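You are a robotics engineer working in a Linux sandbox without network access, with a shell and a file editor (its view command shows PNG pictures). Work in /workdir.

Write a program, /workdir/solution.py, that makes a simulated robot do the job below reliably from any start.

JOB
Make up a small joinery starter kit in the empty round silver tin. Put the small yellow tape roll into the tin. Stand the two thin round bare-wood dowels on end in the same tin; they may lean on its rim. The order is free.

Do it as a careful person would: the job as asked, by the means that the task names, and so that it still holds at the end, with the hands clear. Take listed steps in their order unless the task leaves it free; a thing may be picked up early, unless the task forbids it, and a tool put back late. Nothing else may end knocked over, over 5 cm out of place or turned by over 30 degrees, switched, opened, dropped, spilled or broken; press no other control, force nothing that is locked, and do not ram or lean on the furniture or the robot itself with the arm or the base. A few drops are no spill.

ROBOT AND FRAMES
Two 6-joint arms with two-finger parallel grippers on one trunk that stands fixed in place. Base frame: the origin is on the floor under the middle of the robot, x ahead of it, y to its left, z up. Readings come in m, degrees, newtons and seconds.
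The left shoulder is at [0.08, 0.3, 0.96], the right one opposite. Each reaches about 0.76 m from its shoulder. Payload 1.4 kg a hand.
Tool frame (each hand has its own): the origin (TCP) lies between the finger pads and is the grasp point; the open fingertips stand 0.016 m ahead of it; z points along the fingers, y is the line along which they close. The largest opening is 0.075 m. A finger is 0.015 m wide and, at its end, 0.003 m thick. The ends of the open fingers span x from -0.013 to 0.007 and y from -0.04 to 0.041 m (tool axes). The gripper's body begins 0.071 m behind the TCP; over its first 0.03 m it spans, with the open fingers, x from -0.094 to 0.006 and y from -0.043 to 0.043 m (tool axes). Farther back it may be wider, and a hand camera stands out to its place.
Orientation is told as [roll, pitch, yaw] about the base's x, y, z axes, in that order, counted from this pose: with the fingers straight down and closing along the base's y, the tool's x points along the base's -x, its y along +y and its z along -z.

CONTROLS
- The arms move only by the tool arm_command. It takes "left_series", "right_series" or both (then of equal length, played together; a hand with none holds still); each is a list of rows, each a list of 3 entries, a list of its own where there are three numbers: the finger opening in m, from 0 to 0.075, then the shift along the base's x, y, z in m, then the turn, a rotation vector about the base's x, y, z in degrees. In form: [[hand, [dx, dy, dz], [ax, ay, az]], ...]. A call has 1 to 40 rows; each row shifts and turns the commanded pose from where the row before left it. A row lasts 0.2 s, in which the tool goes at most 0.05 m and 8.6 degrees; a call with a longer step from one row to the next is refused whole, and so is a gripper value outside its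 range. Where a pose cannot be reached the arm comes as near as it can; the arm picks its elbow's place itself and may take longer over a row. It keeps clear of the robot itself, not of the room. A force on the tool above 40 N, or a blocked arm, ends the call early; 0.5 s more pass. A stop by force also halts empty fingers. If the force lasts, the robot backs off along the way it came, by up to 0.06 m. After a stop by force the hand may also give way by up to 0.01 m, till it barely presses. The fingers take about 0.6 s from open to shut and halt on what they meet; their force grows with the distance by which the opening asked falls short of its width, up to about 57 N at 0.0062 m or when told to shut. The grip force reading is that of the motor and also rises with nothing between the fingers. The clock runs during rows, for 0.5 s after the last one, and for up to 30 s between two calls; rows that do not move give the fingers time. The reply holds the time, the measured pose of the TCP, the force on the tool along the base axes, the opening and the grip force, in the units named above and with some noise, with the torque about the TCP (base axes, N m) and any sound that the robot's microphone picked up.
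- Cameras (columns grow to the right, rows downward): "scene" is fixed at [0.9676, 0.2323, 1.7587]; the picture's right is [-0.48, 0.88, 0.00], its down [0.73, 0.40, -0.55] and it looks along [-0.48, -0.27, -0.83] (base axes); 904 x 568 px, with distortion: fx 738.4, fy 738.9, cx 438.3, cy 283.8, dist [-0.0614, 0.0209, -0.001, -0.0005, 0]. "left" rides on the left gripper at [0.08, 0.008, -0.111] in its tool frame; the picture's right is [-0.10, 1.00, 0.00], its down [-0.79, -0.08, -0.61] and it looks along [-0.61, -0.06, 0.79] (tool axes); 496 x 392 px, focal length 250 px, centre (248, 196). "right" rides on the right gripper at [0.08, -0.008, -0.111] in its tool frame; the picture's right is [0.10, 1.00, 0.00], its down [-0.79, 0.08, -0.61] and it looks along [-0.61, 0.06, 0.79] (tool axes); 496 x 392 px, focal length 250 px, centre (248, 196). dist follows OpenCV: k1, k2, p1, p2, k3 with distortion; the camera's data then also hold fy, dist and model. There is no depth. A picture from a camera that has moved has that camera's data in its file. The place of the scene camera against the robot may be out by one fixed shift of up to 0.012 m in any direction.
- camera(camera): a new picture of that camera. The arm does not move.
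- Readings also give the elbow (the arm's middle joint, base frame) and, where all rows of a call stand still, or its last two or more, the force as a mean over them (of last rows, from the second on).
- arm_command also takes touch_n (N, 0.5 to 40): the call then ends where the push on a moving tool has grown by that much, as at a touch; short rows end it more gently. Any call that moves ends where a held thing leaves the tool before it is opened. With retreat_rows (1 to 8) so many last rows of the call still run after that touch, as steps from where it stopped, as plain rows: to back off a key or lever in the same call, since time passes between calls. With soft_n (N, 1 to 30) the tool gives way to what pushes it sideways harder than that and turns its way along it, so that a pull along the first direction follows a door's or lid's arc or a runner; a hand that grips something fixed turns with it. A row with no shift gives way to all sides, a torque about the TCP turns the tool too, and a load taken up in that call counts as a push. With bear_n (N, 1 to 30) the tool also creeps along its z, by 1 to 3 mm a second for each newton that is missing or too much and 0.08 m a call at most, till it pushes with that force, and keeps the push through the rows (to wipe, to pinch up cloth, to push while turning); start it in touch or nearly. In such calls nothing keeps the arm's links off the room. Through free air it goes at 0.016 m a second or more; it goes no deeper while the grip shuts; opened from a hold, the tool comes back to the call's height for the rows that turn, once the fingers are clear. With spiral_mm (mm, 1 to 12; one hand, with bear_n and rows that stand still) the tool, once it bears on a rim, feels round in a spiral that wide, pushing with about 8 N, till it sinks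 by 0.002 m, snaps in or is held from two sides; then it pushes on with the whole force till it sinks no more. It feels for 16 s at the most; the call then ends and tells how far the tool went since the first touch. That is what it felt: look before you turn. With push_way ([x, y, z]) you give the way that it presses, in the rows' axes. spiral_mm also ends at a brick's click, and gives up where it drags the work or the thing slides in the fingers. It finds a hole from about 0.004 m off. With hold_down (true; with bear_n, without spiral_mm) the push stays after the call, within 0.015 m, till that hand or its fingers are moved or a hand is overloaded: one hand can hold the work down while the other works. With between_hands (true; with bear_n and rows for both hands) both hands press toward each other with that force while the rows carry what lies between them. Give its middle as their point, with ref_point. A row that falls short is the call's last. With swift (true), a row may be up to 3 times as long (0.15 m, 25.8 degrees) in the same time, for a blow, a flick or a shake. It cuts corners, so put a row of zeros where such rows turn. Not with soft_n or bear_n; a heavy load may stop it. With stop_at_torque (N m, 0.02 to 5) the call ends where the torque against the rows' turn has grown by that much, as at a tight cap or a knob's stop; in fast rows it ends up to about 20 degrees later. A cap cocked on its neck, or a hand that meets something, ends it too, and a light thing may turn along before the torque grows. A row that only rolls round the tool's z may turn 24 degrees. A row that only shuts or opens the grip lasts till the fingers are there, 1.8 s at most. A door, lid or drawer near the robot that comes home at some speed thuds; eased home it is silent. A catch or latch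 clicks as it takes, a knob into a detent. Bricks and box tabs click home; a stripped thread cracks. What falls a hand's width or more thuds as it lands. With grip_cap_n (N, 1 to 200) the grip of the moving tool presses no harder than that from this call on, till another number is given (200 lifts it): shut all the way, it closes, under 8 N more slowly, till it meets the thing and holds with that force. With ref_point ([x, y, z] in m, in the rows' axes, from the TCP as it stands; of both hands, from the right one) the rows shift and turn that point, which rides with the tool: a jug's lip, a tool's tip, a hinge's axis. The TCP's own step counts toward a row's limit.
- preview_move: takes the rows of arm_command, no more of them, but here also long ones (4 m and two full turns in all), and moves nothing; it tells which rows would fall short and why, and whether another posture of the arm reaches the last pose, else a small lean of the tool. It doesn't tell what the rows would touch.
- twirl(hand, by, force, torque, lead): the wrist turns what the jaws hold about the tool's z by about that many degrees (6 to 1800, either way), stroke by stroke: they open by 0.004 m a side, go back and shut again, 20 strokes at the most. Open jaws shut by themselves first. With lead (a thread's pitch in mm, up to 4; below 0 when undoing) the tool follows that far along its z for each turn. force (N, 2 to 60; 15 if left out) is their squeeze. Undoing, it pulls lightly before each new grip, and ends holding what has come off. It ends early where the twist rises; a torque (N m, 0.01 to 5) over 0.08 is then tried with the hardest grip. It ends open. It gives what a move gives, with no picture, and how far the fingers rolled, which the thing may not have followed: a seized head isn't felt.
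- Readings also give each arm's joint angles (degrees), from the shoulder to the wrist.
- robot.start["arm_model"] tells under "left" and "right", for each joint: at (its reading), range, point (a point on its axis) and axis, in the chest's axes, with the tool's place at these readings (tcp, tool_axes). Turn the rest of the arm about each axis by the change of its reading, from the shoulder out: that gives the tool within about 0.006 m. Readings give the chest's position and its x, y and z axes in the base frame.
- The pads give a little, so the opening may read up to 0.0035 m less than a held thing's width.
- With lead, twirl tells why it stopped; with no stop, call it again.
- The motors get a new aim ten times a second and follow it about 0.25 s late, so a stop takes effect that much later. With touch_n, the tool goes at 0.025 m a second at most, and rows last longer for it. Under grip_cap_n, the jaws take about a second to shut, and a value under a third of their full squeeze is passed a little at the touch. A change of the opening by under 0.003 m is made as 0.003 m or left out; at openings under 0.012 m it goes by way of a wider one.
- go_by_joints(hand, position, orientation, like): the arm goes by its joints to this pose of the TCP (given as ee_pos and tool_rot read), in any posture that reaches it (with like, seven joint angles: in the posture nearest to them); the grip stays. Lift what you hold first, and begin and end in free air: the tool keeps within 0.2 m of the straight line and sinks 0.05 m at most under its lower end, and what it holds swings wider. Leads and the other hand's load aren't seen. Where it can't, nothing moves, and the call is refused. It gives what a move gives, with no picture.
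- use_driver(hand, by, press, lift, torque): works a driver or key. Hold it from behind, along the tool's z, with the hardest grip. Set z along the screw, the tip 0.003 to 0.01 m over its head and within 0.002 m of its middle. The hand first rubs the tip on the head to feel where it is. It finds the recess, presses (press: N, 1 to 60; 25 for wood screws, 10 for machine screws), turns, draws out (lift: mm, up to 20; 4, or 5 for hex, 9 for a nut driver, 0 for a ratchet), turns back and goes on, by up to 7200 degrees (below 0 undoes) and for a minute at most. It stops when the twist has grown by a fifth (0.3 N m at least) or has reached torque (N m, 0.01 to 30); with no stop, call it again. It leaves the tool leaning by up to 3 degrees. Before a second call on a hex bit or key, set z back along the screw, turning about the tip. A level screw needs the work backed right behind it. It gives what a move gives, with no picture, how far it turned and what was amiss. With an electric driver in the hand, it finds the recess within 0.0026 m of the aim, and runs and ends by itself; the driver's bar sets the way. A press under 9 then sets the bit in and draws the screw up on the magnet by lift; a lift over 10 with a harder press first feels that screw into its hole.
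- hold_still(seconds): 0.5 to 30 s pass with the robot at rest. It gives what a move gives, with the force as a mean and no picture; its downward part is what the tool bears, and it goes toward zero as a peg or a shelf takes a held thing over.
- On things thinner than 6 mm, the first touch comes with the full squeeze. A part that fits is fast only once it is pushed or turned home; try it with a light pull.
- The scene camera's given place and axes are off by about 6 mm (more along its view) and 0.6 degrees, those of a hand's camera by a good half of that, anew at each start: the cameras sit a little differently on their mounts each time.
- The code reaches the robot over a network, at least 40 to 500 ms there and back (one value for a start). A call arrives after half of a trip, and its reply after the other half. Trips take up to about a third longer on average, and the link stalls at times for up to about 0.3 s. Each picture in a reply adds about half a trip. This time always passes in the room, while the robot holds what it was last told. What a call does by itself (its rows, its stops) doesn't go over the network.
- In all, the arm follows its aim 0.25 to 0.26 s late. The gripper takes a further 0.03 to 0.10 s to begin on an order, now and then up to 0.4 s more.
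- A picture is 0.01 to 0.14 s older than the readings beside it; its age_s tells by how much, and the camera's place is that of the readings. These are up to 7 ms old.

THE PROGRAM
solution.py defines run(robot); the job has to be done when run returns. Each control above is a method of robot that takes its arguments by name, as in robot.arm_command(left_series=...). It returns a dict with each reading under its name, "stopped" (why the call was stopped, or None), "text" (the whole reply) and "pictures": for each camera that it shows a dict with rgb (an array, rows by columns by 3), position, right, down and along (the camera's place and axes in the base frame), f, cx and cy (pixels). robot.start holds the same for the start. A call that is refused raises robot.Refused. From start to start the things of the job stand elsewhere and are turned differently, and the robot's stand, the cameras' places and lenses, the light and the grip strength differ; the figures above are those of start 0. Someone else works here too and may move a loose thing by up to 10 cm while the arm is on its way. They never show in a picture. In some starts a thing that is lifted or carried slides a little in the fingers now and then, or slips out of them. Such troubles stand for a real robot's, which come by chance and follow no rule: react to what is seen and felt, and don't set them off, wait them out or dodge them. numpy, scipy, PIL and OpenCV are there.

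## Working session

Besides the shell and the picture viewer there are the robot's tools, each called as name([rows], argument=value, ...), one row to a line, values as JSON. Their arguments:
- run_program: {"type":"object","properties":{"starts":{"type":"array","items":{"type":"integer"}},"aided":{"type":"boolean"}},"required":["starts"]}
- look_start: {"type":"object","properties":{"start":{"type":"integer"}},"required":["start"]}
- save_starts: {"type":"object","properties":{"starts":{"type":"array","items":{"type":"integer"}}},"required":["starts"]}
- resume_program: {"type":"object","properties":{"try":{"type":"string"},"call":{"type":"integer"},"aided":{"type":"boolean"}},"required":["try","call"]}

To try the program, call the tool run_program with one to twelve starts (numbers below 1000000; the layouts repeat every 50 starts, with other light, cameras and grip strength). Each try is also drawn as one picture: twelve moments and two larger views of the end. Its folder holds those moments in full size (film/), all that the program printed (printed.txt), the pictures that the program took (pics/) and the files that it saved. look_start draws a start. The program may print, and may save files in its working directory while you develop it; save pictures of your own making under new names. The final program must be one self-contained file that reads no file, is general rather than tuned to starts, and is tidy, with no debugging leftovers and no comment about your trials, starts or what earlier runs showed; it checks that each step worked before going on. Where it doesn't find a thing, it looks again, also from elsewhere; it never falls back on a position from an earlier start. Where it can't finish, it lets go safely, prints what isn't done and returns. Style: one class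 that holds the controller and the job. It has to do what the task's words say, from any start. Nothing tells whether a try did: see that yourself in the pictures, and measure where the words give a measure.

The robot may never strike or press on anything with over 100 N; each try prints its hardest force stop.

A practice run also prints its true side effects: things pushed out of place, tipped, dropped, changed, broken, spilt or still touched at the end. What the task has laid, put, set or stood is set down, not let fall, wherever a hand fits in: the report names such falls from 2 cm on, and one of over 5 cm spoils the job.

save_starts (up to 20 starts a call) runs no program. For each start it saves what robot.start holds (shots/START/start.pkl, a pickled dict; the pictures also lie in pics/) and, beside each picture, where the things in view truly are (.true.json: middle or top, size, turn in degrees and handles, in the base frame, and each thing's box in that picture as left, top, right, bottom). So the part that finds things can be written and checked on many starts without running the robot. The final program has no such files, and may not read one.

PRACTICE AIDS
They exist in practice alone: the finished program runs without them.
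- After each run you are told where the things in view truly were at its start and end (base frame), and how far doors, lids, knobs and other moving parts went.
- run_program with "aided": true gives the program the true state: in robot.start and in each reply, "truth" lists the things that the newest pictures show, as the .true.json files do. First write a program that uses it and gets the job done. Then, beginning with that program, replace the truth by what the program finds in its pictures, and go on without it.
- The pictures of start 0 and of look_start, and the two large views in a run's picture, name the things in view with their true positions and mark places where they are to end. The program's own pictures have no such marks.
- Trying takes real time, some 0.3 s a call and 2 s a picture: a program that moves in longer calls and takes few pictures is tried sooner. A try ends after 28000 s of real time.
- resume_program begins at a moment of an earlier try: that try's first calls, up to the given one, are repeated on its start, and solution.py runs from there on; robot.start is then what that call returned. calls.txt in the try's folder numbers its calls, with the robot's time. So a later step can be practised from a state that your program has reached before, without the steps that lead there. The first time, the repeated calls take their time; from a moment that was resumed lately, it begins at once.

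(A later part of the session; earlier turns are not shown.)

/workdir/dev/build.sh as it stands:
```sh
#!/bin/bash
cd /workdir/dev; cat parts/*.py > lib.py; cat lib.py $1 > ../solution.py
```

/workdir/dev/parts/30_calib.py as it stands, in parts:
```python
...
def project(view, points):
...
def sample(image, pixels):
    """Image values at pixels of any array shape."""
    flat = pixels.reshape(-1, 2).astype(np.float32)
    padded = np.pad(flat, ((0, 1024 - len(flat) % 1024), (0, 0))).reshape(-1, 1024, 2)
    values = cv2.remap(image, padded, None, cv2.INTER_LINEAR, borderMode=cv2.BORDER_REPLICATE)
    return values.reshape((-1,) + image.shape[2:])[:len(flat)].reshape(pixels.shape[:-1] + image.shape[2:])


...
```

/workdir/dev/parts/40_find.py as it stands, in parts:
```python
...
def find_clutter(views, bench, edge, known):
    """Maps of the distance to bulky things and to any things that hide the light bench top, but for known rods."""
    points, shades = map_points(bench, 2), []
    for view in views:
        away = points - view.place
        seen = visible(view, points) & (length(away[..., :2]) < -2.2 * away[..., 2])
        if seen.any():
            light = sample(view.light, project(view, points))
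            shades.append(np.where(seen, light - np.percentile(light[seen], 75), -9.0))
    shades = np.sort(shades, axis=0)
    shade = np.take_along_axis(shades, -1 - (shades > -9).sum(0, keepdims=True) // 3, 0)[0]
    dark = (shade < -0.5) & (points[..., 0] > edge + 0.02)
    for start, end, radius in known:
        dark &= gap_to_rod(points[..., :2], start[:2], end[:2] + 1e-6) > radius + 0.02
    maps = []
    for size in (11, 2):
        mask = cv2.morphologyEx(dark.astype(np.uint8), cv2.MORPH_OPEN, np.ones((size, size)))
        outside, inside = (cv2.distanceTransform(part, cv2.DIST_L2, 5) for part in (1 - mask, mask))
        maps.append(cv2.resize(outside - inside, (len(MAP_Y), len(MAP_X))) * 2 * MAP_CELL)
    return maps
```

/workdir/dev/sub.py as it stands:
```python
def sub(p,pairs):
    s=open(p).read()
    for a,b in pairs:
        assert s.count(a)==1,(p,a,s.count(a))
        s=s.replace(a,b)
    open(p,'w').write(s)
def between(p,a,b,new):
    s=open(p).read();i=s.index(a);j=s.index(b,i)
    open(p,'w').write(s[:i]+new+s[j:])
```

```bash
cd /workdir/dev; cat parts/50_plan.py parts/55_grasp.py
```

```text
# ---------------------------------------------------------------- room to move

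CLUTTER_HEIGHT, TRANSIT_FLOOR = 0.125, 0.06
ALL_CLUTTER = np.full((len(MAP_X), len(MAP_Y)), -1.0, np.float32)
HAND_BODY = np.array([[x, y, -0.086, 0.021] for x in (-0.085, -0.06, -0.035, -0.01) for y in (-0.03, 0.0, 0.03)]
                     + [[-0.044, 0.0, z, 0.038] for z in (-0.12, -0.15)]
                     + [[x, 0.0, -0.115, 0.015] for x in (0.01, 0.035, 0.06)]
                     + [[0.086, y, -0.119, 0.018] for y in (-0.012, 0.012)])
LINK_RADIUS, ARM_MARGIN = 0.05, 0.035


def balls(centres, radius):
    centres = np.reshape(centres, (-1, 3))
    return np.column_stack([centres, np.full(len(centres), radius)])


def hand_balls(opening):
    """Balls that stand for the hand, as rows of x, y, z and radius in the tool frame."""
    edges = np.array([finger_edges(opening, sign, np.linspace(0.016, -0.071, 12)) for sign in (-1, 1)])
    faces = [edges[:, 1, 3:] * share + edges[:, 3, 3:] * (1 - share) for share in (0.25, 0.5, 0.75)]
    return np.vstack([balls(edges, 0.0), balls(faces, 0.0), HAND_BODY])


def arm_balls(arm, joints, riding):
    """Centres and radii of the balls of the links and of those that ride with the tool."""
    place, axes, chain = forward(arm, joints)
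    links = [chain[k] + share * (chain[k + 1] - chain[k]) for k, share in
             [(0, 0.5), (1, 0.0), (1, 0.25), (1, 0.5), (1, 0.75), (2, 0.0), (2, 1.0)]]
    return (np.concatenate([np.stack(links, -2), carry(riding[:, :3], place, axes)], -2),
            np.concatenate([np.full(len(links), LINK_RADIUS), riding[:, 3]]))


def arm_rods(arm, joints):
    """Rods of start, end and radius that enclose an arm and its hand."""
    place, axes, chain = forward(arm, joints)
    tip, body, lens = carry(np.array([[0.0, 0.0, -0.02], [-0.044, 0.0, -0.09], [0.07, 0.0, -0.115]]), place, axes)
    line = [*chain, body, tip]
    return [(a, b, LINK_RADIUS + ARM_MARGIN) for a, b in [*zip(line, line[1:]), (body, lens)]]


def read_map(image, points):
    return sample(image, (points[..., 1::-1] - [MAP_Y[0], MAP_X[0]]) / MAP_CELL)


def gaps(world, points):
    """The distance of points from the nearest thing on or above the bench."""
    out = np.maximum(read_map(world.clutter, points), points[..., 2] - world.bench - CLUTTER_HEIGHT)
    for top, radius in world.drums:
        out = np.minimum(out, np.maximum(length((points - top)[..., :2]) - radius, points[..., 2] - top[2]))
    for start, end, radius in world.rods:
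        out = np.minimum(out, gap_to_rod(points, start, end) - radius)
    return out


def clearance(world, arm, joints, riding, floor=TRANSIT_FLOOR):
    """The least distance of an arm from the things about it and from a level over the bench."""
    centres, radii = arm_balls(arm, joints, riding)
    above = np.maximum(centres[..., 2] - world.bench - floor, world.edge - centres[..., 0])
    return (np.minimum(gaps(world, centres), above) - radii).min(-1)


def plan_path(world, arm, start, end, riding, rng, margin=0.025):
    """Joint angles along a way that is short and keeps clear, or None."""
    place = forward(arm, np.array([start, end]))[0]
    share = np.linspace(0, 1, 12 + int(length(place[1] - place[0]) / 0.03 + abs(end - start).max() / 8))[:, None]
    straight = start + share * (end - start)
    direct = clearance(world, arm, straight, riding)
    wanted = np.minimum(margin, np.minimum(direct[0] + 0.1 * share[:, 0], direct[-1] + 0.1 * share[::-1, 0]) - 0.003)
    if (direct >= wanted).all():
        return straight
    for spread in (12.0, 25.0, 40.0):
        swerve = rng.normal(size=(60, 1, 6)) * spread
        paths = straight + swerve * np.sin(np.pi * share).clip(0) ** 0.7
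        paths = paths[joint_room(arm, paths[:, 1:-1]).min(-1) > 1.0]
        if len(paths):
            lack = (wanted - clearance(world, arm, paths, riding)).max(-1).clip(0)
            best = np.argmin(length(np.diff(forward(arm, paths)[0], axis=1)).sum(-1) + 60 * lack)
            if lack[best] < 0.008:
                return paths[best]
    return None


def viewpoints(arm, targets, rng, distances, steep):
    """Random postures in which the hand camera sees targets past the fingers, and its places."""
    count, away = len(targets), targets - arm.base
    yaw = np.degrees(np.arctan2(away[:, 1], away[:, 0])) + rng.uniform(-70, 70, count)
    axes = about(2, yaw) @ about(1, -rng.uniform(0, 90, count)) @ TOOL_DOWN @ about(2, rng.uniform(-110, 110, count))
    lens = targets - axes @ unit(np.array([-0.25, 0.0, 1.0])) * rng.uniform(*distances, (count, 1))
    joints, room = inverse(arm, lens - axes @ arm.mount[0], axes)
    sight = unit(targets - lens)
    good = (room > 6) & (sight[:, 2] < -steep) & (joints[:, 1] > -35)
    return joints[good], lens[good]


# ---------------------------------------------------------------- ways to take and to set down

HOVER, EASY_REACH = 0.095, 0.58
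OPENING = {'tin': 0.03, 'tape': 0.04, 'dowel': 0.03}
WIDTH = {'tin': TIN_RADIUS - TIN_INSIDE, 'tape': 0.018, 'dowel': 2 * DOWEL_RADIUS}


def shortfall(room, wanted):
    return np.clip(1 - room / wanted, 0, None) ** 2


def hand_axes(yaw, lean, pitch):
    """The fingers pitched along their flat side from straight down, leant to one finger and turned."""
    return about(2, yaw) @ about(0, lean) @ about(1, -pitch) @ TOOL_DOWN


def lowest(riding, axes):
    """The height of the lowest of the balls over the TCP."""
    return (axes[..., 2, :] @ riding[:, :3].T - riding[:, 3]).min(-1)


def bench_cost(world, place, axes):
    """The cost of bringing the hand, but for the ends of its fingers, near the bench."""
    hand = hand_balls(0.03)
    room = place[:, 2] + lowest(hand[hand[:, 2] < -0.03], axes) - world.bench
    return np.where(room > 0.006, 3 * shortfall(room, 0.025), np.inf)


def raised(pose, rise):
    """A pose lifted by a rise, and turned about its pivot by its share of the pose's tilt."""
    spin = turn(pose.tilt * rise / HOVER)
    return pose.pivot + rise * UP + apply(spin, pose.place - pose.pivot), spin @ pose.axes


def moved_with(pose, before, after):
    """A pose that follows a resting thing from one place to another."""
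    runs = [complex(*(ends[1] - ends[0])[:2].round(6)) + 1e-9 for ends in (before, after)]
    spin = about(2, np.degrees(np.angle(runs[1] / runs[0])))
    place, pivot = (after.mean(0) + spin @ (point - before.mean(0)) for point in (pose.place, pose.pivot))
    return Record(**{**vars(pose), 'place': place, 'pivot': pivot, 'axes': spin @ pose.axes})


def ranked(world, arm, place, axes, cost, riding, count, pivot=np.zeros(3)):
    """The cheapest poses to come down on from above, with the costs of reach and of nearness added.

    At the end of its reach the hand has to tilt up as it rises; it does so about a pivot that rides with it.
    """
    index = np.flatnonzero(np.isfinite(cost))
    index = index[inverse(arm, place[index], axes[index])[1] > 3]
    if not len(index):
        return []
    poses = Record(place=place[index], axes=axes[index], pivot=place[index] + axes[index] @ pivot, tilt=np.zeros(3))
    tight = inverse(arm, *raised(poses, HOVER))[1] < 4
    poses.tilt = 11.0 * tight[:, None] * unit(np.cross(poses.pivot - arm.base, UP))
    joints, room = (np.array(a) for a in zip(*[inverse(arm, *raised(poses, k * HOVER)) for k in (0, 0.5, 1)]))
    cost = (cost[index] + bench_cost(world, poses.place, poses.axes) + 0.5 * tight
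            + np.where(room.min(0) > 3, 3 * shortfall(room.min(0), 20), np.inf))
    best = np.argsort(cost)[:min(count, np.isfinite(cost).sum())]
    if not len(best):
        return []
    room = clearance(world, arm, joints[:2, best], riding, floor=-1.0).min(0)
    cost[best] += np.where(room > 0.003, 5 * shortfall(room, 0.025), np.inf)
    return [Record(index=index[k], cost=cost[k], **{key: value[k] for key, value in vars(poses).items()})
            for k in sorted(best, key=lambda k: cost[k]) if np.isfinite(cost[k])]


def thing_balls(kind, ends):
    """Balls along a dowel, or points on the two outer edges of a roll."""
    if kind == 'dowel':
        return balls(np.linspace(*ends, 15), DOWEL_RADIUS)
    along = unit(ends[1] - ends[0])
    first = unit(np.cross(along, [0.01, 1.0, 0.01]))
    return balls(ends[:, None] + TAPE_RADIUS * (RING[::2, :1] * first + RING[::2, 1:2] * np.cross(along, first)), 0.0)


def wall_grasps(kind, world, arm, ends):
    """Ways to take the roll or the tin by its wall, one finger inside, each with the thing's ends in the hand."""
    wall, depth, leans = {'tape': ((TAPE_RADIUS + TAPE_HOLE - 0.003) / 2, 0.014, [-14.0, -7, 0, 7, 14]),
                          'tin': ((TIN_RADIUS + TIN_INSIDE) / 2, 0.02, [0.0])}[kind]
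    yaw, lean, pitch, inner = grid(np.arange(0.0, 360, 10), leans, [0.0, 11, 22, 32, 41, 49], [-1, 1])
    tips = balls([finger_edges(WIDTH[kind], sign, np.linspace(0.016, -0.014, 16)) for sign in (-1, 1)], 0.0)
    axes = hand_axes(0 * yaw, lean, pitch)
    points, low = tips[:, :3] @ np.swapaxes(axes, 1, 2), lowest(tips, axes)
    sunk = np.ma.array(points, mask=np.repeat(points[..., 2:] > low[:, None, None] + depth, 3, -1))
    middle = np.array((sunk.min(1) + sunk.max(1)) / 2)
    place = ends[1] + apply(about(2, yaw), inner[:, None] * [0, wall, 0] - middle * [1, 1, 0]) - (depth + low)[:, None] * UP
    cost = ((pitch - 22) / 18) ** 2 + (lean / 8) ** 2
    grasps = ranked(world, arm, place, about(2, yaw) @ axes, cost, hand_balls(OPENING[kind]), 400)
    for grasp in grasps:
        k = grasp.index
        along = unit(UP @ grasp.axes * [1, 0, 1]) * length(ends[1] - ends[0])
        centre = (ends.mean(0) - grasp.place) @ grasp.axes * [1, 0, 1] - [0, inner[k] * wall, 0]
        grasp.key, grasp.held = (inner[k], pitch[k]), centre + np.array([[-0.5], [0.5]]) * along
    return grasps


def tape_setting(world, arm, tin, held, near=None):
    """The best pose for letting the roll go: deep in the tin, with the fingers off its wall."""
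    hand, roll = hand_balls(WIDTH['tape'] + 0.006), thing_balls('tape', held)
    lean, pitch, above = grid(np.arange(-54.0, 55, 6), np.arange(-8.0, 65, 6), [0.0, 0.007, 0.015, 0.024, 0.033])
    axes = hand_axes(0 * lean, lean, pitch)
    centre, along = axes @ held.mean(0), axes @ unit(held[1] - held[0])
    place = (TIN_FLOOR + above - lowest(roll, axes))[:, None] * UP - centre * [1, 1, 0]
    fall = (place + centre)[:, 2] - TIN_FLOOR - TAPE_HEIGHT / 2
    keep = (fall < 0.035) & (abs(along[:, 2]) > 0.6)
    place, axes, centre, along, fall, above = (a[keep] for a in (place, axes, centre, along, fall, above))
    uphill = -unit(along * [1, 1, 0]) * np.sign(along[:, 2:])
    landing = centre + uphill * (TAPE_RADIUS * (1 - abs(along[:, 2:])) + TAPE_HEIGHT / 2 * length(along[:, :2])[:, None])
    cloud = np.concatenate([np.vstack([hand[hand[:, 3] == 0], roll])[:, :3] @ np.swapaxes(axes, 1, 2),
                            landing[:, None] + RING[::3] * (TAPE_RADIUS - 0.005)], 1)
    cloud = np.take_along_axis(cloud, np.argsort(cloud[..., 2:], 1)[:, :170], 1).astype(np.float32)
    over = cloud[..., 2] + place[:, 2:] - TIN_HEIGHT
    for step in np.geomspace(0.005, 0.0003, 20):
        spread = cloud[..., :2] + place[:, None, :2].astype(np.float32)
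        room = np.maximum(TIN_INSIDE - np.hypot(spread[..., 0], spread[..., 1]), over)
        place[:, :2] -= step * unit(spread[np.arange(len(place)), room.argmin(-1)])
    room = room.min(-1)
    cost = np.where(room > 0.001, (fall / 0.012) ** 2 + 12 * shortfall(room, 0.008) + above / 0.01, np.inf)
    which, yaw = grid(np.flatnonzero(np.isfinite(cost)), np.arange(0.0, 360, 10))
    place, axes, cost = tin[0] + apply(about(2, yaw), place[which]), about(2, yaw) @ axes[which], cost[which]
    if near is not None:
        cost = cost + length(turn_between(near, axes)) / 40
    for setting in ranked(world, arm, place, axes, cost, hand, 100, held.mean(0)):
        k = which[setting.index]
        setting.fall, setting.room, setting.above = fall[k], room[k], above[k]
        return setting
    return None


def dowel_grasps(world, arm, ends):
    """Ways to take a lying dowel near one end, each with its ends in the hand, the far one first.

    A skew grasp swings the dowel round as the fingers close.
    """
    end, flip, skew, lean, pitch, distance = grid([0, 1], [0.0, 180], np.arange(-24.0, 25, 12),
                                                  np.arange(-21.0, 22, 7), np.arange(-16.0, 49, 8), [0.105, 0.115, 0.126])
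    along = unit(ends[1 - end] - ends[end])
    spot, yaw = ends[end] + distance[:, None] * along, np.degrees(np.arctan2(along[:, 1], along[:, 0])) + skew
    axes = hand_axes(yaw + flip, lean, pitch)
    tips = balls([finger_edges(WIDTH['dowel'], sign, FINGER_PROFILE[:2, 0]) for sign in (-1, 1)], 0.0)
    place = spot - axes @ [0.001, 0.0, 0.016]
    place += axes[..., 2] * ((world.bench - place[:, 2] - lowest(tips, axes)) / axes[:, 2, 2])[:, None]
    cost = ((pitch - 10) / 28) ** 2 + (lean / 11) ** 2 + (skew / 12) ** 2 + ((distance - 0.112) / 0.02) ** 2
    grasps = ranked(world, arm, place, axes, cost, hand_balls(OPENING['dowel']), 500)
    for grasp in grasps:
        k = grasp.index
        gripped = spot[k] + np.array([[-distance[k]], [DOWEL_LENGTH - distance[k]]]) * heading(yaw[k])
        grasp.key, grasp.held = (flip[k], pitch[k], distance[k]), (gripped - grasp.place) @ grasp.axes
    return grasps


def gap_to_roll(points, ends):
    """The distance of points from the ring of a roll."""
    away, axis = points - ends.mean(0), unit(ends[1] - ends[0])
    radius = length(np.cross(away, axis))
    return np.maximum(abs(away @ axis) - TAPE_HEIGHT / 2, np.maximum(radius - TAPE_RADIUS, TAPE_HOLE - radius))


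def dowel_footings(tin, roll, standing):
    """For each way of leaning, the best place for a foot on the floor of the tin, and its cost."""
    def room(points):
        wall = np.maximum(TIN_INSIDE - length((points - tin[0])[..., :2]), points[..., 2] - tin[1, 2] - 0.003)
        return wall - DOWEL_RADIUS, (wall if roll is None else gap_to_roll(points, roll)) - DOWEL_RADIUS

    lean, yaw = grid([7.0, 14, 21, 27], np.arange(0.0, 360, 15))
    frames = about(2, yaw) @ about(1, lean)
    feet = tin[0] + np.stack(grid(*[np.arange(-0.036, 0.037, 0.003)] * 2, [TIN_FLOOR]), -1)
    entry = np.min(room(feet[:, None] + np.linspace(0, 0.06, 13)[:, None] * UP), (0, 2))
    best = np.argsort(-entry)[:36]
    feet, entry = feet[best], entry[best]
    rods = feet[:, None] + frames[:, None, None, :, 2] * np.linspace(0, DOWEL_LENGTH, 29)[:, None]
    swept = rods[..., ::2, None, :] + np.linspace(0, 0.1, 17)[:, None] * UP
    rim, side = room(rods)[0].min(-1), room(swept)[1].min((-1, -2))
    cost = 4 * shortfall(entry, 0.008) + shortfall(side, 0.004) + 2 * shortfall(rim, 0.006) + rim / 0.02
    for other in standing:
        cost = cost + 2 * shortfall(gap_to_rod(swept, *other).min((-1, -2)) - 2 * DOWEL_RADIUS, 0.005)
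    return Record(frames=frames, feet=feet[cost.argmin(-1)], cost=cost.min(-1))


def dowel_setting(world, arm, footings, held, near=None):
    """The best pose for standing a held dowel in the tin."""
    along = unit(held[1] - held[0])
    first = unit(np.cross([0.0, 1.0, 0.0], along))
    spins = about(2, np.arange(0.0, 360, 12)) @ np.array([first, np.cross(along, first), along])
    which, spin = grid(np.arange(len(footings.cost)), np.arange(len(spins)))
    axes = footings.frames[which] @ spins[spin]
    place, cost = footings.feet[which] - axes @ held[0], footings.cost[which]
    if near is not None:
        cost = cost + length(turn_between(near, axes)) / 25
    for count in (40, 400):
        for setting in ranked(world, arm, place, axes, cost, hand_balls(0.025), count, held[0]):
            return setting
    return None


def bench_spots(world, arm, kind, held, litter, rng):
    """Poses for laying a held thing on the free bench, as flat as the hand allows."""
    thing, hand = thing_balls(kind, held), hand_balls(OPENING[kind])
    lean, pitch = grid(np.arange(-21.0, 22, 7), np.arange(-24.0, 73, 2))
    axes = hand_axes(0 * lean, lean, pitch)
    height = -np.minimum(lowest(thing, axes), lowest(hand_balls(WIDTH[kind]), axes))
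    fall = height + axes[:, 2] @ held.mean(0) - (TAPE_HEIGHT / 2 if kind == 'tape' else DOWEL_RADIUS)
    cost = fall / 0.004 + abs(lean) / 20 + bench_cost(world, (world.bench + height)[:, None] * UP, axes)
    pick = rng.choice(np.argsort(cost)[:4], 1500)
    axes = about(2, rng.uniform(-180, 180, 1500)) @ axes[pick]
    middle = rng.uniform([world.edge + 0.05, -0.36, 0], [world.edge + 0.2, 0.36, 0], (1500, 3))
    place = (middle - axes @ held.mean(0)) * [1, 1, 0] + (world.bench + height[pick])[:, None] * UP
    points = carry(thing[:, :3], place, axes)
    free = (points[..., 0].min(-1) > world.edge + 0.03) & (read_map(litter, points).min(-1) > 0.03)
    spots = ranked(world, arm, place, axes, np.where(free, cost[pick] - cost.min(), np.inf), np.vstack([hand, thing]), 300)
    return sorted(spots, key=lambda spot: max(spot.cost, 1.0) + rng.uniform())


def handier_place(world, arm, tin, litter, rng):
    """A place near the tin, with a free way to it, where an arm reaches well down into it."""
    goals = rng.uniform([world.edge + 0.065, -0.35, tin[2]], [tin[0], 0.35, tin[2]], (3000, 3))
    way = np.linspace(tin, goals, 16)
    room = np.minimum(gaps(world, way), read_map(litter, way)) - TIN_RADIUS
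    beyond = np.clip(length((goals - arm.base)[:, :2]) - EASY_REACH + 0.05, 0, None)
    cost = (beyond / 0.03) ** 2 + 6 * shortfall(room[-1], 0.07) + length(goals - tin) / 0.1
    return goals[np.argmin(cost + 1e3 * np.clip(np.minimum(room[0], 0.015) - room.min(0), 0, None))]
```

```bash
cd /workdir/dev; sed -n 1,290p parts/60_class.py
```

```text
# ---------------------------------------------------------------- the controller and the job

WIDE = 0.075
PARKED = {'left': np.array([65.0, -20.0, 20.0, 60.0, 0.0, 0.0]),
          'right': np.array([-65.0, -20.0, 20.0, 60.0, 0.0, 0.0])}
FRICTION_LAG = np.array([0.2, 0.65, 0.5, 0.4, 0.25, 0.25])
DETOUR = 8.0
OTHER = {'left': 'right', 'right': 'left'}


class KitMaker:
    """Moves the arms, keeps track of the things on the bench and makes up the kit."""

    def __init__(self, robot):
        self.robot, self.reading = robot, robot.start
        self.rng = np.random.default_rng(1)
        self.given = {}
        for side in SIDES:
            arm = self.given[side] = build_arm(robot.start['arm_model'][side], robot.start['chest position'])
            camera, (place, axes) = make_view(side, robot.start['pictures'][side]), self.read_pose(side)
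            arm.mount = (axes.T @ (camera.place - place), axes.T @ camera.axes)
        self.arms, self.scene, self.bench, self.edge = self.given, None, BENCH_HEIGHT, MAP_X[0]
        self.clutter = self.litter = ALL_CLUTTER
        self.aim = {side: self.read_pose(side) for side in SIDES}
        self.trend = {side: np.zeros(6) for side in SIDES}
        self.opening = dict.fromkeys(SIDES, WIDE)
        self.held = dict.fromkeys(SIDES)
        self.tin, self.tin_home, self.tape_inside, self.standing = None, None, None, []
        self.loose = {'tape': [], 'dowel': []}
        self.misses = 0

    # ------------------------------------------------------------ moving

    def read_pose(self, side):
        turned = Rotation.from_euler('xyz', self.reading[side + '_tool_rot'], degrees=True)
        return np.array(self.reading[side + '_ee_pos']), turned.as_matrix() @ TOOL_DOWN

    def read_joints(self, side):
        return inverse(self.given[side], *self.read_pose(side))[0]

    def joints(self, side):
        read = self.read_joints(side)
        return read + joint_error(self.arms[side], read)

    def pose(self, side):
        return forward(self.arms[side], self.joints(side))[:2]

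    def command(self, side, rows, **options):
        """Plays rows of shift and turn and keeps track of the commanded pose; False if the arm was stopped."""
        for first in range(0, len(rows), 40):
            part = np.round(rows[first:first + 40], 6)
            series = [[self.opening[side], row[:3].tolist(), row[3:].tolist()] for row in part]
            self.reading = self.robot.arm_command(**{side + '_series': series}, **options)
            if self.reading['stopped'] or any('out of reach' in key for key in self.reading):
                self.aim[side], self.trend[side] = self.read_pose(side), np.zeros(6)
                return False
            for row in part:
                self.aim[side] = self.aim[side][0] + row[:3], turn(row[3:]) @ self.aim[side][1]
        return True

    def follow(self, side, path, pace=1.0, **options):
        """Goes along true joint angles that begin where the arm is.

        Friction holds each joint back, so its command leads in the direction that it goes.
        """
        def steps(joints):
            place, axes, _ = forward(self.given[side], joints)
            return np.hstack([np.diff(place, axis=0), turn_between(axes[:-1], axes[1:])])

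        def spaced(joints, pace):
            fine = steps(joints)
            effort = np.maximum(length(fine[:, :3]) / 0.035, length(fine[:, 3:]) / 6) / pace
            effort = np.append(0, np.cumsum(effort + 1e-6))
            marks = np.linspace(0, 1, int(1.5 * effort[-1]) + 3)
            return np.stack([np.interp(marks * marks * (3 - 2 * marks), effort / effort[-1], q) for q in joints.T], -1)

        path = spaced(path - joint_error(self.arms[side], path - joint_error(self.arms[side], path)), pace)
        aims, trend, mark = [inverse(self.given[side], *self.aim[side])[0]], self.trend[side], path[0]
        excess = np.clip(aims[0] - path[0] - trend * FRICTION_LAG, -1.0, 1.0)
        for joints in path[1:]:
            moved = abs(joints - mark) > 0.1
            excess = np.where(moved & (np.sign(joints - mark) != trend), 0.0, excess)
            trend, mark = np.where(moved, np.sign(joints - mark), trend), np.where(moved, joints, mark)
            aims.append(joints + trend * FRICTION_LAG + excess * np.exp(-abs(joints - path[0]) / 4))
        self.trend[side] = trend
        rows = [row / count for row in steps(np.array(aims))
                for count in [int(max(length(row[:3]) / 0.048, length(row[3:]) / 8.3)) + 1] for _ in range(count)]
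        return self.command(side, np.array(rows), **options)

    def slide(self, side, place, axes=None, pace=0.4, **options):
        """Goes straight to a pose, as far as the joints allow."""
        here, facing = self.pose(side)
        share = np.linspace(0, 1, 13)[:, None]
        spin = np.zeros(3) if axes is None else turn_between(facing, axes)
        path, room = inverse(self.arms[side], here + share * (place - here), turn(share * spin) @ facing)
        path = path[np.cumprod(room >= min(room[0], 0.0)) > 0]
        return len(path) > 1 and self.follow(side, path, pace, **options)

    def settle(self, side, place, axes):
        """Goes to a pose nearby, more exactly sideways than in height; False if something holds the hand off."""
        for tries in range(4):
            here, facing = self.pose(side)
            miss = length((place - here) * [1, 1, 0.3])
            if miss < 0.002 + 0.0005 * tries and length(turn_between(facing, axes)) < 1.5:
                break
            if tries == 3 or not self.slide(side, place, axes):
                break
        return length((place - self.pose(side)[0]) * [1, 1, 0.5]) < 0.007

    def grip(self, side, opening):
        """Sets the fingers and gives the opening that they come to."""
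        self.opening[side] = float(np.clip(opening, 0.0, WIDE))
        self.command(side, np.zeros((3, 6)))
        return self.reading[side + '_opening']

    def world(self, side=None, without=()):
        """What an arm has to keep clear of, but for the things given; with its side, the other arm too."""
        def others(things):
            return [ends for ends in things if ends is not None and not any(ends is one for one in without)]

        drums = ([(ends[1], TIN_RADIUS) for ends in others([self.tin])]
                 + [(ends[1], TAPE_RADIUS) for ends in others(self.loose['tape'])])
        rods = [(*ends, DOWEL_RADIUS) for ends in others(self.loose['dowel'] + self.standing)]
        if side:
            other = OTHER[side]
            rods += arm_rods(self.arms[other], self.joints(other))
            if self.held[other]:
                rods.append((*carry(self.held[other].ends, *self.pose(other)), 0.04))
        return Record(bench=self.bench, edge=self.edge, clutter=self.clutter, drums=drums, rods=rods)

    def riding(self, side):
        hand, held = hand_balls(self.reading[side + '_opening']), self.held[side]
        return np.vstack([hand, thing_balls(held.kind, held.ends)]) if held else hand

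    def travel(self, side, joints):
        """Goes to a posture by a clear way; False if there is none or the arm was stopped."""
        path = plan_path(self.world(side), self.arms[side], self.joints(side), joints, self.riding(side), self.rng)
        return path is not None and self.follow(side, path, 0.7 if self.held[side] else 1.0)

    def park(self, side):
        if abs(self.joints(side) - PARKED[side]).max() > 5:
            self.travel(side, PARKED[side])

    # ------------------------------------------------------------ calibrating

    def picture(self, camera):
        view = make_view(camera, self.robot.camera(camera=camera)['pictures'][camera])
        view.read = {side: self.read_joints(side) for side in SIDES}
        if camera in SIDES:
            offset, tilt = self.given[camera].mount
            axes = view.axes @ tilt.T
            view.read[camera] = inverse(self.given[camera], view.place - axes @ offset, axes)[0]
        view.opening = {side: self.reading[side + '_opening'] for side in SIDES}
        return view

    def prepare(self, view):
        """Gives a picture its calibrated pose and readies it for the searches."""
        parts = []
        view.place, view.axes = self.scene
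        for side, arm in self.arms.items():
            joints = view.read[side] + joint_error(arm, view.read[side])
            parts += robot_parts(arm, joints, view.opening[side])
            if view.name == side:
                place, axes, _ = forward(arm, joints)
                view.place, view.axes = place + axes @ arm.mount[0], axes @ arm.mount[1]
        add_features(view, parts)
        return view

    def tour(self, side, scene, grain, count):
        """Pictures of the bench from widely different postures, each tied to the scene camera."""
        arm, across = self.arms[side], 1 if side == 'left' else -1
        targets = self.rng.uniform([0.5, -0.15, self.bench], [0.72, 0.35, self.bench], (12000, 3)) * [1, across, 1]
        postures, _ = viewpoints(arm, targets, self.rng, (0.26, 0.42), 0.62)
        postures = postures[clearance(self.world(side), arm, postures, self.riding(side)) > 0.01]
        chosen, views = [self.rng.integers(len(postures))], []
        while len(chosen) < count:
            apart = length((postures[:, None] - postures[chosen]) / postures.std(0)).min(-1)
            chosen.append(np.argsort(apart)[-1 - len(apart) // 20])
        while chosen:
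            posture = postures[chosen.pop(np.argmin(abs(postures[chosen] - self.joints(side)).max(-1)))]
            if self.travel(side, posture):
                view = self.picture(side)
                view.tie = tie_to_scene(view, scene, grain, BENCH_HEIGHT)
                views.append(view)
        self.park(side)
        return views

    def calibrate(self):
        """Finds how arms and cameras truly lie to each other; gives the pictures taken for it."""
        for side in SIDES:
            place, axes = self.pose(side)
            self.slide(side, place + 0.06 * UP)
            self.slide(side, np.array([0.3, place[1], self.bench + 0.17]), pace=0.8)
            self.park(side)
        scene, views = self.picture('scene'), []
        grain = grain_map(scene, BENCH_HEIGHT)[0]
        for side in SIDES:
            for count in (13, 6, 6):
                views += self.tour(side, scene, grain, count)
                if sum(view.name == side and view.tie is not None for view in views) >= 11:
                    break
        tied = [view for view in views if view.tie is not None]
        if min(sum(view.name == side for view in tied) for side in SIDES) < 4:
            raise RuntimeError('the cameras could not be calibrated')
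        fit = solve_calibration(self.given, scene, tied)
        limit = max(0.0015, 2.5 * np.median([view.error for view in tied]))
        if any(view.error > limit for view in tied):
            fit = solve_calibration(self.given, scene, [view for view in tied if view.error <= limit])
        self.arms, self.scene, self.bench = fit.arms, fit.scene, fit.bench
        return [self.prepare(view) for view in [scene] + views]

    # ------------------------------------------------------------ looking

    def look(self, *cameras):
        return [self.prepare(self.picture(camera)) for camera in cameras]

    def watch(self, side, target, count=1, avoid=()):
        """Pictures of a spot from different viewpoints of a hand's camera, high over all things."""
        arm, world, views = self.arms[side], self.world(side), []
        world.clutter = ALL_CLUTTER
        world.rods += avoid
        postures, lenses = viewpoints(arm, np.tile(target, (6000, 1)), self.rng, (0.2, 0.55), 0.25)
        sight = unit(lenses - target)
        cost = (length(lenses - target) / 0.08 + np.degrees(np.arccos(sight[:, 2])) / 12
                + abs(postures - self.joints(side)).max(-1) / 100)
        line = target + sight[:, None] * np.linspace(0.03, 0.3, 10)[:, None]
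        for start, end, radius in arm_rods(self.arms[OTHER[side]], self.joints(OTHER[side])):
            cost += 3 * shortfall(gap_to_rod(line, start, end).min(-1), radius)
        cost[clearance(world, arm, postures, self.riding(side)) < 0.025] = np.inf
        for _ in range(count + 2):
            if len(views) == count or not np.isfinite(cost).any():
                break
            best = cost.argmin()
            cost += 4 * shortfall(length(sight - sight[best]), 0.8)
            if self.travel(side, postures[best]):
                views += self.look(side)
        return views

    def find_tin(self, views):
        """Updates the tin's place, and that of what is in it; False if it is not in the pictures."""
        near = None if self.tin is None else fit_resting('tin', views, self.tin, 0.004)
        found = [near] if near and near.found else search('tin', views, self.bench)
        if not found:
            return False
        if self.tin is not None:
            shift = found[0].ends[0] - self.tin[0]
            if length(shift) > 0.004:
                self.standing = [ends + shift for ends in self.standing]
                self.tape_inside = None if self.tape_inside is None else self.tape_inside + shift
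        self.tin = found[0].ends
        return True

    def look_into_tin(self):
        """Updates where the roll lies in the tin and gives the dowels that stand there."""
        side = min(SIDES, key=lambda side: length(self.tin[0] - self.arms[side].base))
        views = self.watch(side, self.tin.mean(0), 3)
        self.park(side)
        views += self.look('scene')
        for tape in search_inside(views, self.tin[0]):
            self.tape_inside = tape.ends
        return search_standing(views, self.tin[0])

    def survey(self):
        """Finds all things anew, and looks again from elsewhere while one is missing."""
        views = []
        for attempt in range(3):
            for side in SIDES:
                self.park(side)
            views += self.look('scene')
            for side, across in zip(SIDES, (1, -1)):
                for y in (0.3, 0.15, 0.0):
                    offset = attempt * self.rng.uniform(-0.06, 0.06, 2)
                    views += self.watch(side, np.array([self.edge + 0.12 + offset[0], across * y + offset[1], self.bench]))
                self.park(side)
            if not self.find_tin(views):
                continue
            tapes, lying = ([one for one in search(kind, views, self.bench, self.tin[0])
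                             if length((one.ends.mean(0) - self.tin[0])[:2]) > TIN_RADIUS] for kind in ('tape', 'dowel'))
            standing = [] if tapes and len(lying) >= 2 else self.look_into_tin()
            dowels = sorted([(one.score, False, one.ends) for one in lying] + [(one.score, True, one.ends) for one in standing],
                            key=lambda entry: -entry[0])[:2]
            self.standing = [ends for _, inside, ends in dowels if inside]
            self.loose = {'tape': [one.ends for one in tapes[:1] if self.tape_inside is None],
                          'dowel': [ends for _, inside, ends in dowels if not inside]}
            if len(dowels) == 2 and (tapes or self.tape_inside is not None):
                return
        if self.tin is None:
            raise RuntimeError('the tin was not found')

    # ------------------------------------------------------------ planning
```

```bash
cd /workdir/dev; sed -n 290,560p parts/60_class.py; cat dev_run.py; cat st.py; cat t18.py; cat tr.sh
```

```text
    # ------------------------------------------------------------ planning

    def setter(self, side, kind, ends=None):
        """A function that gives the best pose for setting a thing into the tin from its ends in the hand."""
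        arm = self.arms[side]
        if kind == 'tape':
            world = self.world(without=[ends, self.tin])
            return lambda held, near=None: tape_setting(world, arm, self.tin, held, near)
        world, footings = self.world(without=[ends]), dowel_footings(self.tin, self.tape_inside, self.standing)
        return lambda held, near=None: dowel_setting(world, arm, footings, held, near)

    def grasps(self, side, kind, ends, original):
        """Ways to take a thing, the best first; after misses, chance has a part in their order."""
        world, arm = self.world(without=[original]), self.arms[side]
        grasps = dowel_grasps(world, arm, ends) if kind == 'dowel' else wall_grasps(kind, world, arm, ends)
        for grasp in grasps:
            grasp.cost += self.rng.uniform(0, 2 * max(self.misses - 1, 0))
        return sorted(grasps, key=lambda grasp: grasp.cost)

    def spots(self, side, kind, held, original=None):
        return bench_spots(self.world(without=[original]), self.arms[side], kind, held, self.litter, self.rng)

    def plan(self, kind, ends):
        """The best way to take a thing: straight to the tin, or to a handier place on the bench first."""
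        setters, known = {side: self.setter(side, kind, ends) for side in SIDES}, {}

        def direct(lying):
            best = Record(cost=np.inf)
            for side in SIDES:
                for grasp in self.grasps(side, kind, lying, ends):
                    if grasp.cost >= best.cost:
                        break
                    if (side, grasp.key) not in known:
                        setting = setters[side](grasp.held)
                        known[side, grasp.key] = setting.cost if setting else np.inf
                    if grasp.cost + known[side, grasp.key] < best.cost:
                        best = Record(cost=grasp.cost + known[side, grasp.key], side=side, grasp=grasp, aside=None)
            return best

        best = direct(ends)
        for side in SIDES:
            for grasp in self.grasps(side, kind, ends, ends)[:1]:
                if grasp.cost + DETOUR >= best.cost:
                    continue
                for spot in self.spots(side, kind, grasp.held, ends)[:30]:
                    cost = grasp.cost + DETOUR + spot.cost + direct(carry(grasp.held, spot.place, spot.axes)).cost
                    if cost < best.cost:
                        best = Record(cost=cost, side=side, grasp=grasp, aside=spot)
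        best.kind, best.ends = kind, ends
        return best

    # ------------------------------------------------------------ handling

    def hover(self, side, pose):
        self.park(OTHER[side])
        return self.travel(side, inverse(self.arms[side], *raised(pose, HOVER))[0])

    def lower(self, side, pose, rises, press=0.0):
        """Comes down to a pose in stages; False if something holds the hand up."""
        if not all(self.settle(side, *raised(pose, rise)) for rise in rises):
            return False
        for _ in range(3):
            self.slide(side, pose.place - press * UP, pose.axes, pace=0.2)
            short = self.pose(side)[0][2] - pose.place[2]
            if not 0.004 - press / 2 < short < 0.013:
                break
        return short < 0.007

    def lift(self, side, pose, rises=(0.03, HOVER)):
        for rise in rises:
            if self.pose(side)[0][2] < raised(pose, rise)[0][2]:
                self.slide(side, *raised(pose, rise))

    def holds(self, side):
        """Whether the fingers still have something between them."""
        if self.reading[side + '_opening'] < 0.004:
            self.held[side] = None
        return self.held[side] is not None

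    def release(self, side, opening):
        self.grip(side, opening)
        self.held[side] = None

    def approach(self, side, kind, grasp):
        """Brings the open hand over a grasp and gives its view; None if it is not there or the tin was moved."""
        self.grip(side, OPENING[kind])
        if not self.hover(side, grasp):
            return None
        tin, views = self.tin, self.look('scene', side)
        return None if self.find_tin(views) and length(self.tin[0] - tin[0]) > 0.01 else views[-1:]

    def take(self, side, kind, ends, grasp):
        """Grips a thing, checking its place twice on the way down, and lifts it."""
        views, seen = self.approach(side, kind, grasp), ends
        for high in (True, False):
            now = views and fit_resting(kind, views, seen, 0.003, self.tin[0])
            if not now or not now.found or length(now.ends - seen).max() > 0.012:
                break
            grasp, seen = moved_with(grasp, seen, now.ends), now.ends
            if high:
                views = self.settle(side, *raised(grasp, 0.03)) and self.look(side)
            elif self.lower(side, grasp, [0.03], press=0.003 if kind == 'dowel' else 0.0):
                if abs(self.grip(side, 0.0) - WIDTH[kind]) < 0.4 * WIDTH[kind]:
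                    self.held[side] = Record(kind=kind, ends=grasp.held)
                    self.loose[kind] = [other for other in self.loose[kind] if other is not ends]
                else:
                    self.grip(side, OPENING[kind])
        if views is not None:
            self.lift(side, grasp)
        return self.holds(side)

    def lay_down(self, side, wanted=None):
        """Sets what the hand holds on the bench, at the wanted spot or at another, and lets go."""
        if not self.holds(side):
            return
        kind = self.held[side].kind
        for spot in [wanted] * bool(wanted) + self.spots(side, kind, self.held[side].ends)[:4]:
            if self.holds(side) and self.hover(side, spot):
                if self.lower(side, spot, [0.03], press=0.001):
                    self.release(side, OPENING[kind])
                self.lift(side, spot)
        if self.holds(side):
            raise RuntimeError(f'the {kind} could not be set down')

    def shift_tin(self, goal):
        """Takes the tin by its rim and moves it to a goal, unturned and just clear of the bench."""
        options, tin = [], self.tin
        for side in SIDES:
            grasps = self.grasps(side, 'tin', tin, tin)
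            if grasps:
                place, axes, cost = (np.array([getattr(one, key) for one in grasps]) for key in ('place', 'axes', 'cost'))
                options += [(end, side, grasps[end.index]) for end in ranked(
                    self.world(without=[tin]), self.arms[side], place + goal - tin[0], axes, cost, hand_balls(0.03), 100)]
        if not options:
            return
        end, side, grasp = min(options, key=lambda option: option[0].cost)
        if not self.approach(side, 'tin', grasp):
            return
        grasp = moved_with(grasp, tin, self.tin)
        if not self.lower(side, grasp, [0.035]) or self.grip(side, 0.0) > 0.008:
            end = grasp
        else:
            self.slide(side, grasp.place + 0.01 * UP, grasp.axes, pace=0.2)
            self.slide(side, end.place + 0.01 * UP, end.axes, pace=0.25)
            self.lower(side, end, [], press=0.002)
        self.grip(side, 0.02)
        self.lift(side, end, (0.035, HOVER))

    def find_in_hand(self, side, views):
        """Updates how a thing lies in the fingers; False if the pictures do not show it."""
        held, (place, axes) = self.held[side], self.pose(side)
        shifts, turns = axes.T * [[0.004], [0.002], [0.004]], axes.T * [[1.0], [4.0], [1.0]]
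        fits = [fit(held.kind, views, carry(held.ends, place, axes), k * shifts, k * turns, self.tin[0], 0.04) for k in (1, 4)]
        if held.kind == 'dowel':
            fits += search_gripped(views, place, axes, self.tin[0])
        best = max(fits, key=lambda one: one.score + 0.15 * (one is fits[0] and one.found))
        if best.found:
            held.ends = (best.ends - place) @ axes
        return best.found

    def deliver(self, side):
        """Brings a held thing over the tin, looks at both and sets it in, unless it finds no way to."""
        held, near = self.held[side], None
        for _ in range(5):
            setting = self.holds(side) and self.setter(side, held.kind)(held.ends, near)
            if not setting:
                return
            if not self.hover(side, setting):
                continue
            place, near = self.pose(side)
            target = (carry(held.ends, place, near).mean(0) + self.tin[1]) / 2
            lowered = arm_rods(self.arms[side], inverse(self.arms[side], setting.place, setting.axes)[0])
            views = self.watch(OTHER[side], target, 2, lowered) + self.look('scene', *[side] * (held.kind == 'tape'))
            if not (self.holds(side) and self.find_tin(views) and self.find_in_hand(side, views)):
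                continue
            setting = self.setter(side, held.kind)(held.ends, near)
            if setting:
                above = raised(setting, HOVER)
                if length(above[0] - place) < 0.04 and length(turn_between(near, above[1])) < 20:
                    self.set_in(side, setting)

    def stands(self, side):
        """Whether the pictures show the foot of the held dowel on the floor of the tin."""
        views = self.look('scene', OTHER[side])
        if not (self.find_in_hand(side, views) or self.find_in_hand(side, views + self.watch(OTHER[side], self.tin[1], 2))):
            return False
        foot = carry(self.held[side].ends, *self.pose(side))[0] - self.tin[0]
        return foot[2] < TIN_FLOOR + 0.012 and length(foot[:2]) < TIN_INSIDE

    def set_in(self, side, setting):
        """Lowers a thing into the tin and lets go only if it is down there."""
        kind = self.held[side].kind
        if self.lower(side, setting, [HOVER, 0.06, 0.03]) and self.holds(side) and (kind == 'tape' or self.stands(side)):
            self.release(side, self.reading[side + '_opening'] + (0.008 if kind == 'tape' else 0.016))
        self.lift(side, setting, (0.03, 0.06, HOVER))

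    # ------------------------------------------------------------ the job

    def get_ready(self):
        views = self.calibrate()
        self.edge = find_edge(views, self.bench)
        self.survey()
        known = [(*ends, radius) for things, radius in
                 [([self.tin], TIN_RADIUS), (self.loose['tape'], TAPE_RADIUS), (self.loose['dowel'], DOWEL_RADIUS)]
                 for ends in things]
        self.clutter, self.litter = find_clutter(views, self.bench, self.edge, known)

    def tin_goal(self):
        """Where the tin should go now: nearer for the roll if it is hard to reach into, and back after that."""
        if not self.loose['tape']:
            if self.tin_home is not None and length(self.tin[0] - self.tin_home) < 0.015:
                self.tin_home = None
            return self.tin_home
        arm = min(self.arms.values(), key=lambda arm: length(self.loose['tape'][0][0] - arm.base))
        if length((self.tin[0] - arm.base)[:2]) < EASY_REACH:
            return None
        goal = handier_place(self.world(without=[self.tin]), arm, self.tin[0], self.litter, self.rng)
        if length(goal - self.tin[0]) < 0.025:
            return None
        self.tin_home = self.tin[0] if self.tin_home is None else self.tin_home
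        return goal

    def move_next(self):
        """Brings the roll or else a dowel to the tin, or a step nearer to it."""
        kind = 'tape' if self.loose['tape'] else 'dowel'
        plan = min([self.plan(kind, ends) for ends in self.loose[kind]], key=lambda plan: plan.cost)
        if not np.isfinite(plan.cost):
            self.misses += 1
        elif self.take(plan.side, kind, plan.ends, plan.grasp):
            if not plan.aside:
                self.deliver(plan.side)
            self.misses = self.misses + 1 if self.holds(plan.side) and not plan.aside else 0
            self.lay_down(plan.side, plan.aside)
        else:
            self.misses += 1

    def work(self):
        """Goes step by step, with a new look at all things after each."""
        tin_moves = 0
        for _ in range(16):
            goal = self.tin_goal() if tin_moves < (3 if self.loose['tape'] else 6) else None
            if goal is not None:
                tin_moves += 1
                self.shift_tin(goal)
            elif (self.loose['tape'] or self.loose['dowel']) and self.misses < 6:
                self.move_next()
            else:
                return
            self.survey()

    def make_kit(self):
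        try:
            self.get_ready()
            self.work()
        except RuntimeError as error:
            print('Stopped:', error)
        for side in SIDES:
            self.park(side)
        if self.tape_inside is None:
            print('Not done: the tape roll is not in the tin.')
        if len(self.standing) < 2:
            print(f'Not done: {len(self.standing)} of the 2 dowels stand in the tin.')


def run(robot):
    KitMaker(robot).make_kit()


import pickle, time, os, traceback
np.set_printoptions(precision=3, suppress=True, linewidth=200)
def mm(a): return np.round(np.asarray(a) * 1e3, 1).tolist()
def brief(a):
    if isinstance(a, np.ndarray): return str(np.round(a, 3).tolist()).replace(' ', '') if a.size <= 9 else 'arr'
    if isinstance(a, Record): return 'R(' + ','.join(k + '=' + brief(v) for k, v in vars(a).items() if k in ('cost', 'side', 'key', 'fall', 'room', 'score', 'aside', 'grasp', 'name', 'held')) + ')'
    if isinstance(a, (list, tuple)): return '[' + ','.join(brief(x) for x in a) + ']'
    if isinstance(a, (float, np.floating)): return '%.4g' % a
    return str(a)
class Tap:
    def __init__(s, robot, log):
        s.Refused = robot.Refused; s.robot, s.start, s.log, s.n, s.pics, s.truth = robot, robot.start, log, 0, 0, {}
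    def __getattr__(s, name):
        def call(**k):
            r = getattr(s.robot, name)(**k); s.n += 1
            if name == 'camera':
                s.truth = r.get('truth'); s.log('  #%d pic %s' % (s.n, k['camera']), ' '.join('%s%s t%s' % (t['name'].split()[-1], t['centre'], t.get('tilt')) for t in (s.truth or []) if t['name'].split()[-1] in ('tape', 'tin', 'dowel')).replace(', ', ','))
            else:
                side = 'left' if 'left_series' in k else 'right' if 'right_series' in k else k.get('hand', 'left')
                odd = {x: r[x] for x in r if not x.startswith(('left_', 'right_', 'chest')) and x not in ('text', 'time', 'truth', 'pictures', 'stopped') and 'allow a turn' not in x}
                s.log('  #%d t%.0f %s %d' % (s.n, r['time'], side[0], len(k.get(side + '_series', []))), r[side + '_ee_pos'], 'F', r[side + '_force'], 'op', r[side + '_opening'], r[side + '_grasp_force'], r['stopped'] or '', odd or '')
                if r['stopped'] or odd: s.log('! #%d' % s.n, r['stopped'] or '', odd or '')
            return r
        return call
def run(robot):
    f = open('trace.txt', 'w')
    def log(*a): print(*a, file=f, flush=True)
    tap = Tap(robot, log)
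    k = KitMaker(tap)
    snaps = []
    def wrap(name, args=True):
        orig = getattr(KitMaker, name)
        def fn(*a, **kw):
            if name not in QUIET: log('>', name, '#%d' % tap.n, ' '.join(brief(x) for x in a if not (isinstance(x, list) and x and hasattr(x[0], 'rgb'))))
            if name in SNAP: snap(name, a)
            t = time.process_time(); r = orig(k, *a, **kw)
            if name == 'settle':
                p, R = k.pose(a[0]); log('  settled', mm(p - a[1]), turn_between(a[2], R).round(1))
            elif name == 'look':
                for v in r: allviews.append((tap.n, slim(v)))
            elif name == 'survey':
                log('< survey #%d' % tap.n, 'tin', brief(k.tin[0]) if k.tin is not None else None, 'tape', [brief(e[0]) for e in k.loose['tape']], 'in', None if k.tape_inside is None else mm(k.tape_inside[0] - k.tin[0]), 'lying', [brief(e.mean(0)) for e in k.loose['dowel']], 'standing', [(mm(e[0] - k.tin[0]), round(np.degrees(np.arccos(unit(e[1] - e[0])[2])))) for e in k.standing], 'cpu %.0f' % (time.process_time() - t))
            elif name == 'calibrate': pass
            else: log('<', name, '#%d' % tap.n, brief(r), 'cpu %.1f' % (time.process_time() - t))
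            return r
        setattr(k, name, fn)
    def snap(name, a):
        d = {x: v for x, v in vars(k).items() if not callable(v) and x != 'robot'}
        d['reading'] = {x: v for x, v in d['reading'].items() if x != 'pictures'}
        a = [[slim(v) for v in x] if isinstance(x, list) and x and hasattr(x[0], 'rgb') else x for x in a]
        os.makedirs('snap', exist_ok=True); pickle.dump((d, a, tap.truth), open('snap/%03d_%s.pkl' % (tap.n, name), 'wb'))
    def slim(v): return Record(**{x: y for x, y in vars(v).items() if x not in ('light', 'red', 'yellow', 'warmth', 'wood', 'free', 'orange')})
    allviews = []
    QUIET = ('settle', 'look'); SNAP = ('plan', 'find_in_hand', 'look_into_tin', 'set_in', 'survey', 'tin_goal')
    for name in ('settle', 'look', 'survey', 'plan', 'take', 'lay_down', 'deliver', 'find_in_hand', 'find_tin', 'lower', 'set_in', 'look_into_tin', 'hover', 'shift_tin', 'tin_goal', 'stands'):
        if hasattr(KitMaker, name): wrap(name)
    g = globals()
    for name in ('search', 'search_standing', 'search_inside', 'search_gripped', 'fit_resting', 'fit'):
        def mk(name, orig):
            def fn(*a, **kw):
                depth[0] += 1; r = orig(*a, **kw); depth[0] -= 1
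                if depth[0] == 0: log('   ', name, a[0] if isinstance(a[0], str) else '', [(brief(x.ends.mean(0)), round(float(x.score), 2)) for x in (r if isinstance(r, list) else [r])])
                return r
            return fn
        g.setdefault('_o_' + name, g[name]); g[name] = mk(name, g['_o_' + name])
    depth = [0]
    try:
        if RESUME:
            d, a, _ = pickle.load(open(RESUME, 'rb')); d.pop('reading'); k.__dict__.update(d); k.work()
        elif hasattr(k, 'make_kit'): k.make_kit()
        else:
            k.get_ready(); k.work()
    except Exception:
        log(traceback.format_exc()); print(traceback.format_exc()[-400:])
    pickle.dump(allviews, open('views.pkl', 'wb'))
    print('cpu %.0f' % time.process_time(), 'in', k.tape_inside is not None, 'standing', len(k.standing))
RESUME = None
from lib import *
import pickle,time
from mont import mont
np.set_printoptions(precision=3,suppress=True,linewidth=170)
def load(run,prep=True):
    d,views=pickle.load(open(f'../runs/{run}/state.pkl','rb'))
    k=KitMaker.__new__(KitMaker);k.__dict__.update(d)
    for v in views:
        if not hasattr(v,'read'):
            v.read={s:(v.joints if v.name==s else PARKED[s]) for s in SIDES};v.opening=dict.fromkeys(SIDES,.075)
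        if prep: k.prepare(v)
    return k,views
def snap(run,name):
    import glob
    f=sorted(glob.glob(f'../runs/{run}/snap/{name}*.pkl'))[0]
    d,a,tr=pickle.load(open(f,'rb'))
    k=KitMaker.__new__(KitMaker);k.__dict__.update(d)
    a=[[k.prepare(v) for v in x] if isinstance(x,list) and x and hasattr(x[0],'rgb') else x for x in a]
    return k,a,tr
def crop(v,c3,rad=0.1,n=320,draw=(),img=None):
    c=project(v,c3); r=rad*v.focal[0]/length(v.place-c3); s=n/2/r
    M=np.array([[s,0,n/2-c[0]*s],[0,s,n/2-c[1]*s]])
    im=cv2.warpAffine(v.rgb[...,::-1].copy() if img is None else img,M,(n,n),flags=cv2.INTER_CUBIC)
    for pts,col in draw:
        for p in project(v,pts)@M[:,:2].T+M[:,2]: cv2.circle(im,tuple(int(x) for x in p.round()),1,col,-1)
    return im
def seeing(views,c3): return [v for v in views if visible(v,c3[None])[0]]
from st import *
import lib
ims=[]
for s in (0,1,3,6,16):
    k,views=load('005_start%d'%s)
    k.edge=find_edge(views,k.bench)
    tin=search('tin',views,k.bench)[0].ends
    known=[(*tin,TIN_RADIUS)]+[(*o.ends,r) for kind,r in(('tape',TAPE_RADIUS),('dowel',DOWEL_RADIUS)) for o in search(kind,views,k.bench,tin[0])]
    t=time.time();c,l=find_clutter(views,k.bench,k.edge,known);print(s,k.edge,len(known),time.time()-t)
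    im=sample(views[0].rgb,project(views[0],map_points(k.bench)))[...,::-1].copy()
    im[l<=0]=im[l<=0]//2+np.uint8([0,120,0]);im[c<=0]=im[c<=0]//2+np.uint8([0,0,120])
    ims.append(im)
mont(ims,'m.png',2,.7)
#!/bin/bash
# short trace of a run
grep -v '^  #\|^  settled\|^> hover\|^< hover.*True\|find_tin\|^> find_in\|^> look_into\|^< look_into\|^> survey\|^> lower\|^> plan' ../runs/$1/trace.txt | sed 's/R(cost=/R(/g' | cut -c1-${2:-230}
```

```bash
cd /workdir/dev; cat > e1.py <<'E'
from sub import *
sub('parts/40_find.py',[("""            light = sample(view.light, project(view, points))
""","""            light = sample(view.light - 2 * np.clip(view.red, 0, None), project(view, points))
""")])
E
python3 e1.py; ./build.sh dev_run.py; OMP_NUM_THREADS=1 python3 t18.py
```

```text
0 0.5287499999999947 4 0.4816136360168457
1 0.38249999999999784 4 0.419597864151001
3 0.5199999999999949 4 0.4600050449371338
6 0.3149999999999993 4 0.4595482349395752
16 0.376249999999998 4 0.5584194660186768
```

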